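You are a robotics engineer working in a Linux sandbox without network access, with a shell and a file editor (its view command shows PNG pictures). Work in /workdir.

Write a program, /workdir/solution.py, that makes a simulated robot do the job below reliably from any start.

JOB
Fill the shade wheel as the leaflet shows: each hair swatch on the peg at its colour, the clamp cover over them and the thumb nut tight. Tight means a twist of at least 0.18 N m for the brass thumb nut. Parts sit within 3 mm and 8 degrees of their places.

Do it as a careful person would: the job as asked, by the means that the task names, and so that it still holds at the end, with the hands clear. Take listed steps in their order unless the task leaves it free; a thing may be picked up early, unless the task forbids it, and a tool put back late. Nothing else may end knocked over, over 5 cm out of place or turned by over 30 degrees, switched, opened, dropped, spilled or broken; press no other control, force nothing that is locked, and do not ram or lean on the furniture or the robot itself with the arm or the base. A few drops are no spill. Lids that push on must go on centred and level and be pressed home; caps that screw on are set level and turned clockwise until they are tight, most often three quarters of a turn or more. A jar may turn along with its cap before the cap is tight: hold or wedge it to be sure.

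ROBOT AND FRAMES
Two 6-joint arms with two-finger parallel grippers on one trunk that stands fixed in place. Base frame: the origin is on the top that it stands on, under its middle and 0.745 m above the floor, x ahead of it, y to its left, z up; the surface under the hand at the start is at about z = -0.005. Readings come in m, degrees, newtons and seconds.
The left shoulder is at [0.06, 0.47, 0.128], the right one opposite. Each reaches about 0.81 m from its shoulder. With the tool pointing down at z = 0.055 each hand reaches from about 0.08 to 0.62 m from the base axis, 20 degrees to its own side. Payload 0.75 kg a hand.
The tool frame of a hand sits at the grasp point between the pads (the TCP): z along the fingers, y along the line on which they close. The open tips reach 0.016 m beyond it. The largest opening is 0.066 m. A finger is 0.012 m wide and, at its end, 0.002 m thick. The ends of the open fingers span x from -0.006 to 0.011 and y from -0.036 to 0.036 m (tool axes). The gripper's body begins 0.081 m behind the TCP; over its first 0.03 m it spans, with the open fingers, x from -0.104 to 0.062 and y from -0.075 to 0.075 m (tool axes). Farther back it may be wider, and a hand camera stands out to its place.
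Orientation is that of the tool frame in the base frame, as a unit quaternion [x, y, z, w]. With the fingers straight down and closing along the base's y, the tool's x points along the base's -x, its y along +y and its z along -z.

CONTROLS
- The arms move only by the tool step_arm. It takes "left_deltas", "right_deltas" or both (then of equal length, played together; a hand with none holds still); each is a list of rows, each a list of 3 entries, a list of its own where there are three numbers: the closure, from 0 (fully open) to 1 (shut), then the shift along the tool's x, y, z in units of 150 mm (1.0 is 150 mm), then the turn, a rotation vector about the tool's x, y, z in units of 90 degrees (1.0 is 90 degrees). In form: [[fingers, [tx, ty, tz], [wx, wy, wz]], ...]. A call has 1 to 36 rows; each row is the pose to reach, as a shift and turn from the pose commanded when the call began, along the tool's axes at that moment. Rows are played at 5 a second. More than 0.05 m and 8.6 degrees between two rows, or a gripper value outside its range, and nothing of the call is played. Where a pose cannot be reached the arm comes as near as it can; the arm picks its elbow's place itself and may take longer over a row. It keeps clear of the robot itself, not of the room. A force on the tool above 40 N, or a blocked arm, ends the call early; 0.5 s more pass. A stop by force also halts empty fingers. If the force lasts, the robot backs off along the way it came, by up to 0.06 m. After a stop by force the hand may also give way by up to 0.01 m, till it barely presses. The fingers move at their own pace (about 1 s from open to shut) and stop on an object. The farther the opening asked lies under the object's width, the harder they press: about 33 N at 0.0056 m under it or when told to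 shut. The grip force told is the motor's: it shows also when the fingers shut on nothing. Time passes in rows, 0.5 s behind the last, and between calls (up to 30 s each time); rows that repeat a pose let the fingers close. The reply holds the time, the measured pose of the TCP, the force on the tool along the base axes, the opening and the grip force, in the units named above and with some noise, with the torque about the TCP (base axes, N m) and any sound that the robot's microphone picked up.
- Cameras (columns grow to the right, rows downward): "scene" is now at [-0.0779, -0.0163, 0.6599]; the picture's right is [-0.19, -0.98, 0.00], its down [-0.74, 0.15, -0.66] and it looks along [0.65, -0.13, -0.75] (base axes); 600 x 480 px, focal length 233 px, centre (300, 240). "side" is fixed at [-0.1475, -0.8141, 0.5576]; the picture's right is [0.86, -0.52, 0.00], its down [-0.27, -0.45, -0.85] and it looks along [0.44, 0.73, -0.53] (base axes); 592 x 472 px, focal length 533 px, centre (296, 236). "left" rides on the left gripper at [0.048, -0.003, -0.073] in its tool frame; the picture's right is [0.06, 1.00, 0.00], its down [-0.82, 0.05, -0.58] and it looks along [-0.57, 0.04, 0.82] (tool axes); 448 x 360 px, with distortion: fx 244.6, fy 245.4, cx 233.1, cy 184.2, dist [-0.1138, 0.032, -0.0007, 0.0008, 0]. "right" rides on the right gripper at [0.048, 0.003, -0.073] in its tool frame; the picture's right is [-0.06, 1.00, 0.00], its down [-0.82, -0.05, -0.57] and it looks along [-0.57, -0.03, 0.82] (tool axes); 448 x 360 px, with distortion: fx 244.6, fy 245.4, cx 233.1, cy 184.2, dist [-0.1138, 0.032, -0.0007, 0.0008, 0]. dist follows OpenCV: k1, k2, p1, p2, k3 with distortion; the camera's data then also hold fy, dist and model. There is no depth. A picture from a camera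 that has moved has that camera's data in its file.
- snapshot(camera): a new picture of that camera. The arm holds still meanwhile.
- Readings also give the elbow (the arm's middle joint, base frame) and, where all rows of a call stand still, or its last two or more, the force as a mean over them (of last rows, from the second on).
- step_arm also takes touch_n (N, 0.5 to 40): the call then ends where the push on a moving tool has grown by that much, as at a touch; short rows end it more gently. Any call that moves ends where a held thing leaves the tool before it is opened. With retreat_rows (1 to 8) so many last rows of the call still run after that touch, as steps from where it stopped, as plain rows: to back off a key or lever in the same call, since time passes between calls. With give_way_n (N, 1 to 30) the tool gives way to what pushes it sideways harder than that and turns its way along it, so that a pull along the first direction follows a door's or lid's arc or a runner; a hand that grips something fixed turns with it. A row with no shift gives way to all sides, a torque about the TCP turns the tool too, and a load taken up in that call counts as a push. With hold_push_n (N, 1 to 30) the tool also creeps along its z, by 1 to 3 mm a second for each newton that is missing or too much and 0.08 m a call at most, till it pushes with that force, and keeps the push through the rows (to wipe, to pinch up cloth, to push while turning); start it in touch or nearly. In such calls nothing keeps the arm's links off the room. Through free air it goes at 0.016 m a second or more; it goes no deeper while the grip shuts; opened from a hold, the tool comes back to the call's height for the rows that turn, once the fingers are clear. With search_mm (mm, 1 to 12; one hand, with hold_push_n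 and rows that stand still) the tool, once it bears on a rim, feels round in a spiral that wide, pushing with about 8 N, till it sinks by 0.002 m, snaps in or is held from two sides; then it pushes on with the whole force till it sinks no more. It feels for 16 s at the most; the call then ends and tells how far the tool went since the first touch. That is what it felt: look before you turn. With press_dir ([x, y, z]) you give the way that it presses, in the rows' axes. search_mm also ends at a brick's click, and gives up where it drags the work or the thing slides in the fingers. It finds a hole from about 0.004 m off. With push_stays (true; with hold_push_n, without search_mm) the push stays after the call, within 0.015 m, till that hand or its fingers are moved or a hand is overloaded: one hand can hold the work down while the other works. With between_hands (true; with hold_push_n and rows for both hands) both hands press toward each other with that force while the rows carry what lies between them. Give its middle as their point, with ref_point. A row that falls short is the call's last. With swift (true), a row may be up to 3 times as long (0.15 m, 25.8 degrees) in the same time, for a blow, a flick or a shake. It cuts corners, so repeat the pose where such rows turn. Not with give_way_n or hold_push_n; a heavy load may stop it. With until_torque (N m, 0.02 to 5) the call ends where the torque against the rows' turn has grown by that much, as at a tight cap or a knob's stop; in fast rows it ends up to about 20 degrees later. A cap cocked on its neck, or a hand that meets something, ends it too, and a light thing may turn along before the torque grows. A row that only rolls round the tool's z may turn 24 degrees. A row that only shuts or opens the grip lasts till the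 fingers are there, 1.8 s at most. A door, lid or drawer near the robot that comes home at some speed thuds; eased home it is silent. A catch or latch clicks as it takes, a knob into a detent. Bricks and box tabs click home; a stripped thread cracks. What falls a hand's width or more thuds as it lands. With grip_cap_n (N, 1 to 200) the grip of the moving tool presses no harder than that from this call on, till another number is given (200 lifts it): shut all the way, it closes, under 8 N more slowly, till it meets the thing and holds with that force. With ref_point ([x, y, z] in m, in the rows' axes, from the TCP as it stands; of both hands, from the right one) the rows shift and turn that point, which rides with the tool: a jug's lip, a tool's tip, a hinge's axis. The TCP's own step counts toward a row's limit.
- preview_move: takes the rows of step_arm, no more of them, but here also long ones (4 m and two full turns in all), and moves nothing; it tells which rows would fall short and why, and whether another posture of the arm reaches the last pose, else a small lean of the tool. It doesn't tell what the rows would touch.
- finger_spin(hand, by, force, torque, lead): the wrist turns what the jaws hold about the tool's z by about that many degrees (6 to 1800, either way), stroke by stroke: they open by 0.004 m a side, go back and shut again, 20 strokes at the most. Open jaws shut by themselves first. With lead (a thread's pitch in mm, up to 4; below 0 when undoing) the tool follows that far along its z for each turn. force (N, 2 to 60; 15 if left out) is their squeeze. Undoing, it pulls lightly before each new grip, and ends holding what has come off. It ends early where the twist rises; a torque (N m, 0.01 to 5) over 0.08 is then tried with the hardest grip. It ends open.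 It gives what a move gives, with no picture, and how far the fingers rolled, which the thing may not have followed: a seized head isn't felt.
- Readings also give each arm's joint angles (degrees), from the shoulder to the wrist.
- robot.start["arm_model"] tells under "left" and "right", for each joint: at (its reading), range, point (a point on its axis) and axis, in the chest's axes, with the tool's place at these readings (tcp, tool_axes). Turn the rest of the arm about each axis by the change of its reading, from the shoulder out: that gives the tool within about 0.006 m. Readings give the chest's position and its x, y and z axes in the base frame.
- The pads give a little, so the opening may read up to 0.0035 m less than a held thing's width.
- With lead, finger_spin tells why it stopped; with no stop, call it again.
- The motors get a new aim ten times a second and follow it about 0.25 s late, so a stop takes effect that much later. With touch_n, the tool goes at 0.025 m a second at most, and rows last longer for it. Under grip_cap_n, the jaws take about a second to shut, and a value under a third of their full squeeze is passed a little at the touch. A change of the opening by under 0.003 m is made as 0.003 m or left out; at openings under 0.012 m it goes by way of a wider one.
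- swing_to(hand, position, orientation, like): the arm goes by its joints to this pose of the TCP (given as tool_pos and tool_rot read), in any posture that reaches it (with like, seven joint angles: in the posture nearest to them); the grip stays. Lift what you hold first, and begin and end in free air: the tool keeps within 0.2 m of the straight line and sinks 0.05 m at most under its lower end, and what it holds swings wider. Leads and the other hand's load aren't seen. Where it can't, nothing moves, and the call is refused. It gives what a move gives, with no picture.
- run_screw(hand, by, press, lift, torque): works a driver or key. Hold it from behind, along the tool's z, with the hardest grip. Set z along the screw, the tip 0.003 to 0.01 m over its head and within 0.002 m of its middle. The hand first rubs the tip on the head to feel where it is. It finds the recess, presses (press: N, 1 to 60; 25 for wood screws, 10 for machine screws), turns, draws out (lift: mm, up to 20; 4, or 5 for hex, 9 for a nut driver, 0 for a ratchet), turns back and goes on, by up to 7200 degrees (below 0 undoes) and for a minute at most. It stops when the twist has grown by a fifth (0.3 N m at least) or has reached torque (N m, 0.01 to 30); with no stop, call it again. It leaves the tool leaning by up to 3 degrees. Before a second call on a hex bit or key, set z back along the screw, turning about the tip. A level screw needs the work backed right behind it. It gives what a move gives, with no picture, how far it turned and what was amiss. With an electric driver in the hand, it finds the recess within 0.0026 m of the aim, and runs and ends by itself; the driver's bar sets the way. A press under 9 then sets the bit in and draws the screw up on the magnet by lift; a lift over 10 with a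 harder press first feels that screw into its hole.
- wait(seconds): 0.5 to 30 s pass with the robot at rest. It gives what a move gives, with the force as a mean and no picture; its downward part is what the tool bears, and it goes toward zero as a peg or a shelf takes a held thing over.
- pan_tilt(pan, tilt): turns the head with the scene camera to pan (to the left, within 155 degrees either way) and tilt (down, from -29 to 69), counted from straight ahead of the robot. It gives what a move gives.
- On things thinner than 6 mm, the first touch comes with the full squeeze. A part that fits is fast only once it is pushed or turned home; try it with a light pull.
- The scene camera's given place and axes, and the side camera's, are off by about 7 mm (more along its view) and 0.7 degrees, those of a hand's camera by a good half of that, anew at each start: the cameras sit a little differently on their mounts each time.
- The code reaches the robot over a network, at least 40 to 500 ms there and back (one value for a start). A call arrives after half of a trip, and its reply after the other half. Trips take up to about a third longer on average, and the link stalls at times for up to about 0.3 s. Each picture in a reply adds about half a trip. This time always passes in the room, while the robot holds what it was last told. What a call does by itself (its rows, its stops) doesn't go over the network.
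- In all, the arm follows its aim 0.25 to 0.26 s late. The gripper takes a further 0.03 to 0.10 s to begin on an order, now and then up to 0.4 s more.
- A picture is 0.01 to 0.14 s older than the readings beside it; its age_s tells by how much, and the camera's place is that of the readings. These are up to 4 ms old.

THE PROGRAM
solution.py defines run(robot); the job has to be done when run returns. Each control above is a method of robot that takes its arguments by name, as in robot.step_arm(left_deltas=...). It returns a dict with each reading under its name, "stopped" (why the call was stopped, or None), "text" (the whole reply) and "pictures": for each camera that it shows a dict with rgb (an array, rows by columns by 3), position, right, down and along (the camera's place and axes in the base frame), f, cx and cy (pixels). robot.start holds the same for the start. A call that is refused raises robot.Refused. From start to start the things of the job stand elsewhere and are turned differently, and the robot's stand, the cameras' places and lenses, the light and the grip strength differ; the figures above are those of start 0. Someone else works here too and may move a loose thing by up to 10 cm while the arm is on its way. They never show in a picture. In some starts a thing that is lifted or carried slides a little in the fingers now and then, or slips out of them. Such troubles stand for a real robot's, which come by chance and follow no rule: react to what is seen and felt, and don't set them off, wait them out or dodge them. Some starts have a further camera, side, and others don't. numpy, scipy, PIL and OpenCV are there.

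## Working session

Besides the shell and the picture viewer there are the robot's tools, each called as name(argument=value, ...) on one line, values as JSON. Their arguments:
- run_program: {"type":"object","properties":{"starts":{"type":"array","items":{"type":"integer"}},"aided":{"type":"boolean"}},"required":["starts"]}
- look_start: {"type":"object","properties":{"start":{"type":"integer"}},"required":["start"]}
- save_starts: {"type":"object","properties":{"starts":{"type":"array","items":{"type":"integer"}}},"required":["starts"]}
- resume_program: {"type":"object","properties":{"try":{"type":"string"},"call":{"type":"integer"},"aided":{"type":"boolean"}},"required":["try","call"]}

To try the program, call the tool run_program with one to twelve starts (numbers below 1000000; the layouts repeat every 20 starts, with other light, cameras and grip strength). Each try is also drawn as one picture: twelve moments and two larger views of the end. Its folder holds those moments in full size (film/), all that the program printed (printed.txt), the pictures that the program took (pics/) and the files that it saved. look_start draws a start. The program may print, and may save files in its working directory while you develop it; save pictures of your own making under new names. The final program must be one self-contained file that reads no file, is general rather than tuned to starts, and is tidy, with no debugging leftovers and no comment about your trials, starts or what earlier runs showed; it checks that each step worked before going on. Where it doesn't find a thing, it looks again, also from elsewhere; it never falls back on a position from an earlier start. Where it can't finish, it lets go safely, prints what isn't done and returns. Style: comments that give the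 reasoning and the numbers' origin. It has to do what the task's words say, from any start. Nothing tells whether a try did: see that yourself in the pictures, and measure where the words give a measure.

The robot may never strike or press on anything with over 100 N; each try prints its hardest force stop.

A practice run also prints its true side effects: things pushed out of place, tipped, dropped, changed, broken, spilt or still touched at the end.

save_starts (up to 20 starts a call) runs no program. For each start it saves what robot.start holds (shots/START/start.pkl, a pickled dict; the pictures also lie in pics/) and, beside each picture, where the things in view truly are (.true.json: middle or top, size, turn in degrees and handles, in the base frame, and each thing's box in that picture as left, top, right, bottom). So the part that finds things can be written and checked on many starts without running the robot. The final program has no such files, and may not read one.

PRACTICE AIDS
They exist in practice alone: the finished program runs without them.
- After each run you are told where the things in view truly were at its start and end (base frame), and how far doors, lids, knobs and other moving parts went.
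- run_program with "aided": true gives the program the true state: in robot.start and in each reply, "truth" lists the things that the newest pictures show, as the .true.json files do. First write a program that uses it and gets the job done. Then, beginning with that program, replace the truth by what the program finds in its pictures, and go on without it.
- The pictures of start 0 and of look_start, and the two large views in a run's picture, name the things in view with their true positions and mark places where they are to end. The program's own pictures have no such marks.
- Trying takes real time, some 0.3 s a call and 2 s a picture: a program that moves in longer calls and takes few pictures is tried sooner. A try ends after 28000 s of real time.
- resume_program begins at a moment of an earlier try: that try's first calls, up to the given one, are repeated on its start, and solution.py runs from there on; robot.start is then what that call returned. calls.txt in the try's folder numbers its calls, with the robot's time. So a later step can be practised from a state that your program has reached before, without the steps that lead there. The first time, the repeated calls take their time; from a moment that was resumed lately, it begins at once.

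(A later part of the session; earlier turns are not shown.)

View /tmp/m1.png

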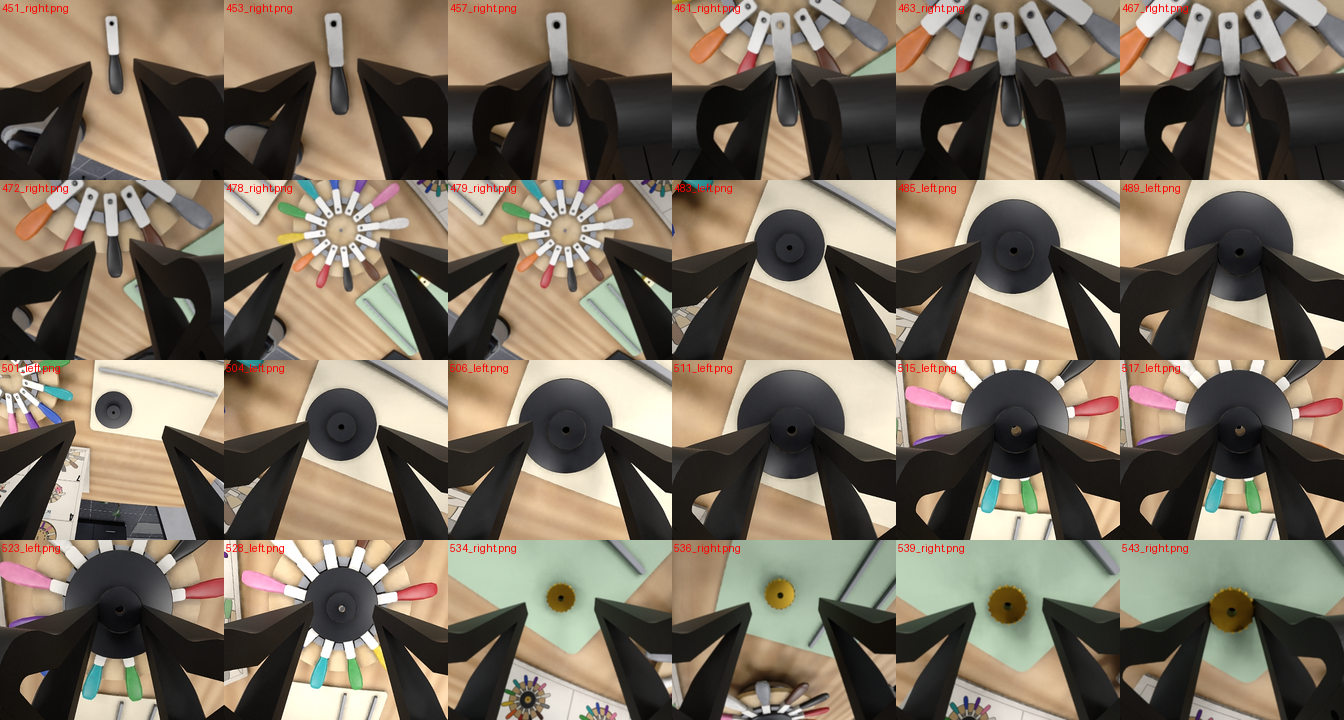

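View /tmp/m2.png

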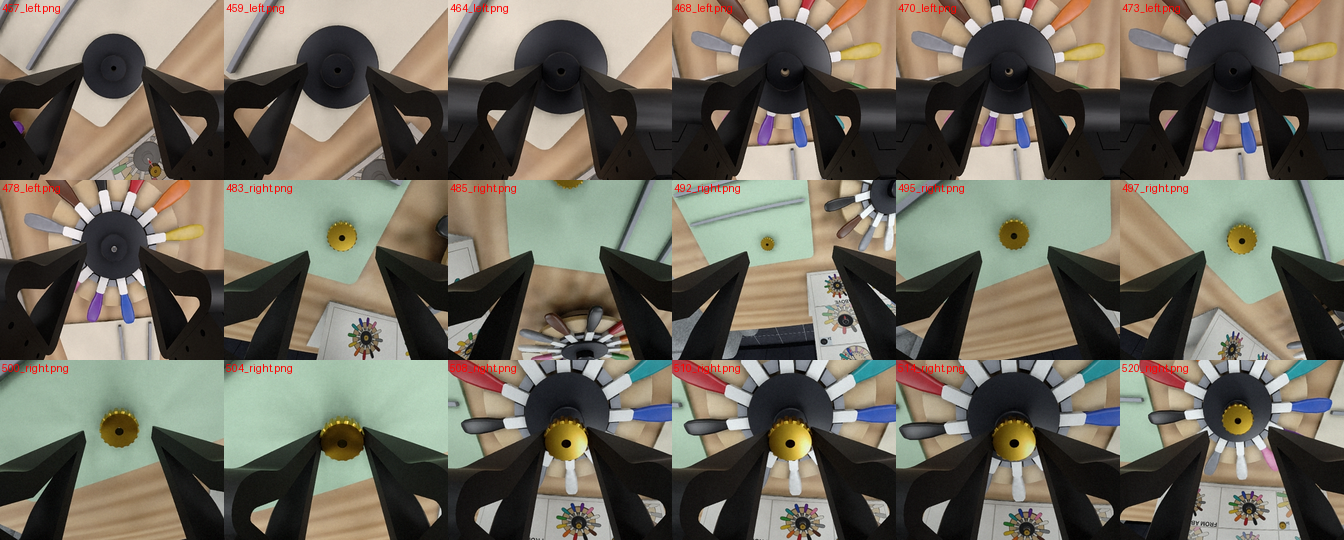

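```bash
cd /workdir && cmp solution.py runs/052_start410001/solution.py && echo same; grep -nE "open\(|pickle|truth|note\(|show\(|save_state|imwrite|import os|import sys|time\.sleep" solution.py; grep -niE "\b(trial|earlier run|start [0-9]|debug|TODO)" solution.py; sed -n 440,770p solution.py | grep -nE '#|"""' | cut -c1-125 | head -70; sed -n '/^class Cell/,/the parts$/p' solution.py | grep -E '#|"""' | cut -c1-120
```

```text
same
7:    """The rough pose of the wheel with so many swatches on it, and how well its drawing matches."""
29:LEAFLET_LEAN = 28 * DEG     # an A3 sheet, 420 by 297, on a stand
33:    """The leaflet's pose: origin in the middle of its foot, z up the sheet, x out of its back."""
52:    """Rough poses, best first, at which a shape seems to lie flat with its foot at that height."""
55:    # Squared gradients tell an edge's direction whichever side is brighter; all but faint ones
56:    # count alike.
78:    """Points with nothing but wood within that radius."""
82:    tone -= np.median(tone[seen], 0)    # most of the map is wood
84:    # The limits take in the wood's grain and soft shadows.
91:# ---------------------------------------------------------------------------------- the arms
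94:    """A step didn't work; the part is looked for and tried again."""
98:    """A move ended short of its aim."""
102:    """The robot didn't take a call."""
106:    """A picture that should show the wheel doesn't."""
109:DOWN = turn("y", np.pi)         # the tool pointing down
110:TIP = np.array([4.0, 0, 16])    # the middle between the fingertips' edges, in the tool frame
112:# Corners of the gripper in the tool frame: its body (bracket, camera, finger rail, motor), and
113:# the half-open fingers, which widen from the tips up.
120:# How far the task's description says the camera mounts may be off, and the joints.
126:    """Take a move up again after a stop by force with the arm almost straight: friction alone
127:    then reads as nearly the 40 N that stop it."""
140:    """One arm. It takes and gives true poses, and turns them into the robot's own reckoning."""
141:    CRANK, UPPER, FORE, HAND = 59.55, 300.0, 300.0, 199.75      # links, from the arm_model
142:    REAL_JOINTS = [0, 1, 3, 4, 5, 6]                            # the third reading is a dummy
143:    # Commanded minus read angle of each joint, identified from moves in free air. The rows: a fixed
144:    # part, per mm of the wrist's lever, and per sine of the hand's lean outward and sideways.
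153:        sense = np.sign(model["axis"][0][2])        # the left arm counts its rolls mirrored
157:        self.mount = self.told_mounts[0]    # the camera's true pose in the tool frame
158:        self.offsets = np.zeros(6)          # true joint angles minus read ones
159:        self.aim = self.told()              # the pose last commanded
161:        self.tint = np.ones(3)              # how its camera shows grey
163:    # Kinematics; both directions also take stacks.
172:        """The wrist's centre, from the shoulder."""
176:        """Joint angles with the elbow up; out of reach, the arm comes out straight."""
205:        return abs(self.opening() - width + 1.5) < 2.5      # the pads give 1.5 mm
208:        """How far the gripper stays outside the zone that the robot keeps free round the arm's own
209:        base and turret. Their sizes were probed with preview_move."""
216:        """0 for easy poses, growing toward a straight arm, a joint's end or the arm's own base;
217:        inf if out of reach."""
220:        room = np.minimum(room, joints[..., 4] / DEG - 20)      # a straight wrist is singular
221:        reach = norm(self.wrist(tools), axis=-1)                # 606 with the arm straight
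227:        """The pose lifted to at least that height, and drawn in as far as the reach demands."""
233:    # Commands.
236:        """The pose to command for these joint readings (also stacked).
240:        """
248:        """Make a call that should end at the commanded pose `aim`."""
260:        """Go through these commanded poses, one per row."""
261:        if self.aim is None:    # rows count from the commanded pose, which a stop leaves unknown
264:        # The way to the first is split, as a row may take 50 mm at most.
272:        """Go to these true joint angles, along a straight line in joint space."""
281:        """Move the tool in straight lines through these poses, by `pace` a row."""
293:        """Let the joints rest, then set the fingers; a row that only does this waits for them."""
299:        """Turn the last joint alone, clockwise as seen from above; a row may take 24 degrees."""
304:        """The torque, in N m, that resists a clockwise roll of the tool."""
307:    # Its camera.
310:        """The mount that the robot assumes; a median, as the readings are rounded."""
328:# ------------------------------------------------------------------ the work place, calibrated
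330:TRAVEL_HEIGHT = 145.0   # of the tool above the table: a held part passes 40 mm over the stud
    """Both arms, the wheel and the leaflet: where they are, and how to get about among them."""
        self.head_error = np.eye(4)     # the shift that puts the head camera's view right
        """The least distance of the gripper's body from the things around, for stacked poses."""
            z + DISC_HEIGHT - 22,                                   # parts on their boards
            np.maximum(np.hypot(x, y) - 125, z - 8),                # swatches on the wheel
            norm(body[..., :2], axis=-1) - 45], 0).min(-1)          # the trunk
        """How awkward poses are for that arm; inf where it can't or mustn't go."""
        """Go up to the height for travel, straight up at first to clear pins and neighbours."""
        """Go to a pose in free air, with the other arm out of the way."""
        """Swing there directly or, if that keeps clearer, by a higher and nearer pose, or with the
        wrist rolling first or last."""
            with suppress(Refusal):     # the robot may find a way too near its own body
        """Straight ahead of its shoulder, where the other arm never comes."""
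        """Tool poses that show a point in the picture's upper half, clear of the fingers."""
        """Take a picture of a point from as near at hand as may be, and from straight above or
        from that `side` of it (1 is 45 degrees). If `square`, the picture's rows run along y."""
        if 0 < arm.closure < 1:     # empty fingers go out of the view
        """Find the wheel and the leaflet roughly with the head camera, the arms out of its view."""
        """Fit the empty wheel in a picture whose camera may still be some degrees off."""
        """Calibrate both arms on the wheel, and begin anew if it was moved in the meantime."""
            if worked and norm((self.wheel - before)[:3, 3]) < 7:   # 2 px of the head camera
        """Look at the wheel from six very different postures; tells whether all sights agree."""
                # The misfit settles as sights are added.
            # The roll has three times the other joints' range here, so it counts a third.
        """Solve for the wheel's pose, joint offsets and mounts; gives the misfit in sigmas."""
    """What one calibration picture tells: the wheel and the fingers as its camera saw them."""
    FLOOR = spread(0.2, 0.2, 0.07, 0.07)    # the arm model's own error
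        # All pictures of an arm share the error of the fingers' outline, so each counts less.
# --------------------------------------------------------------------------------- the parts
```

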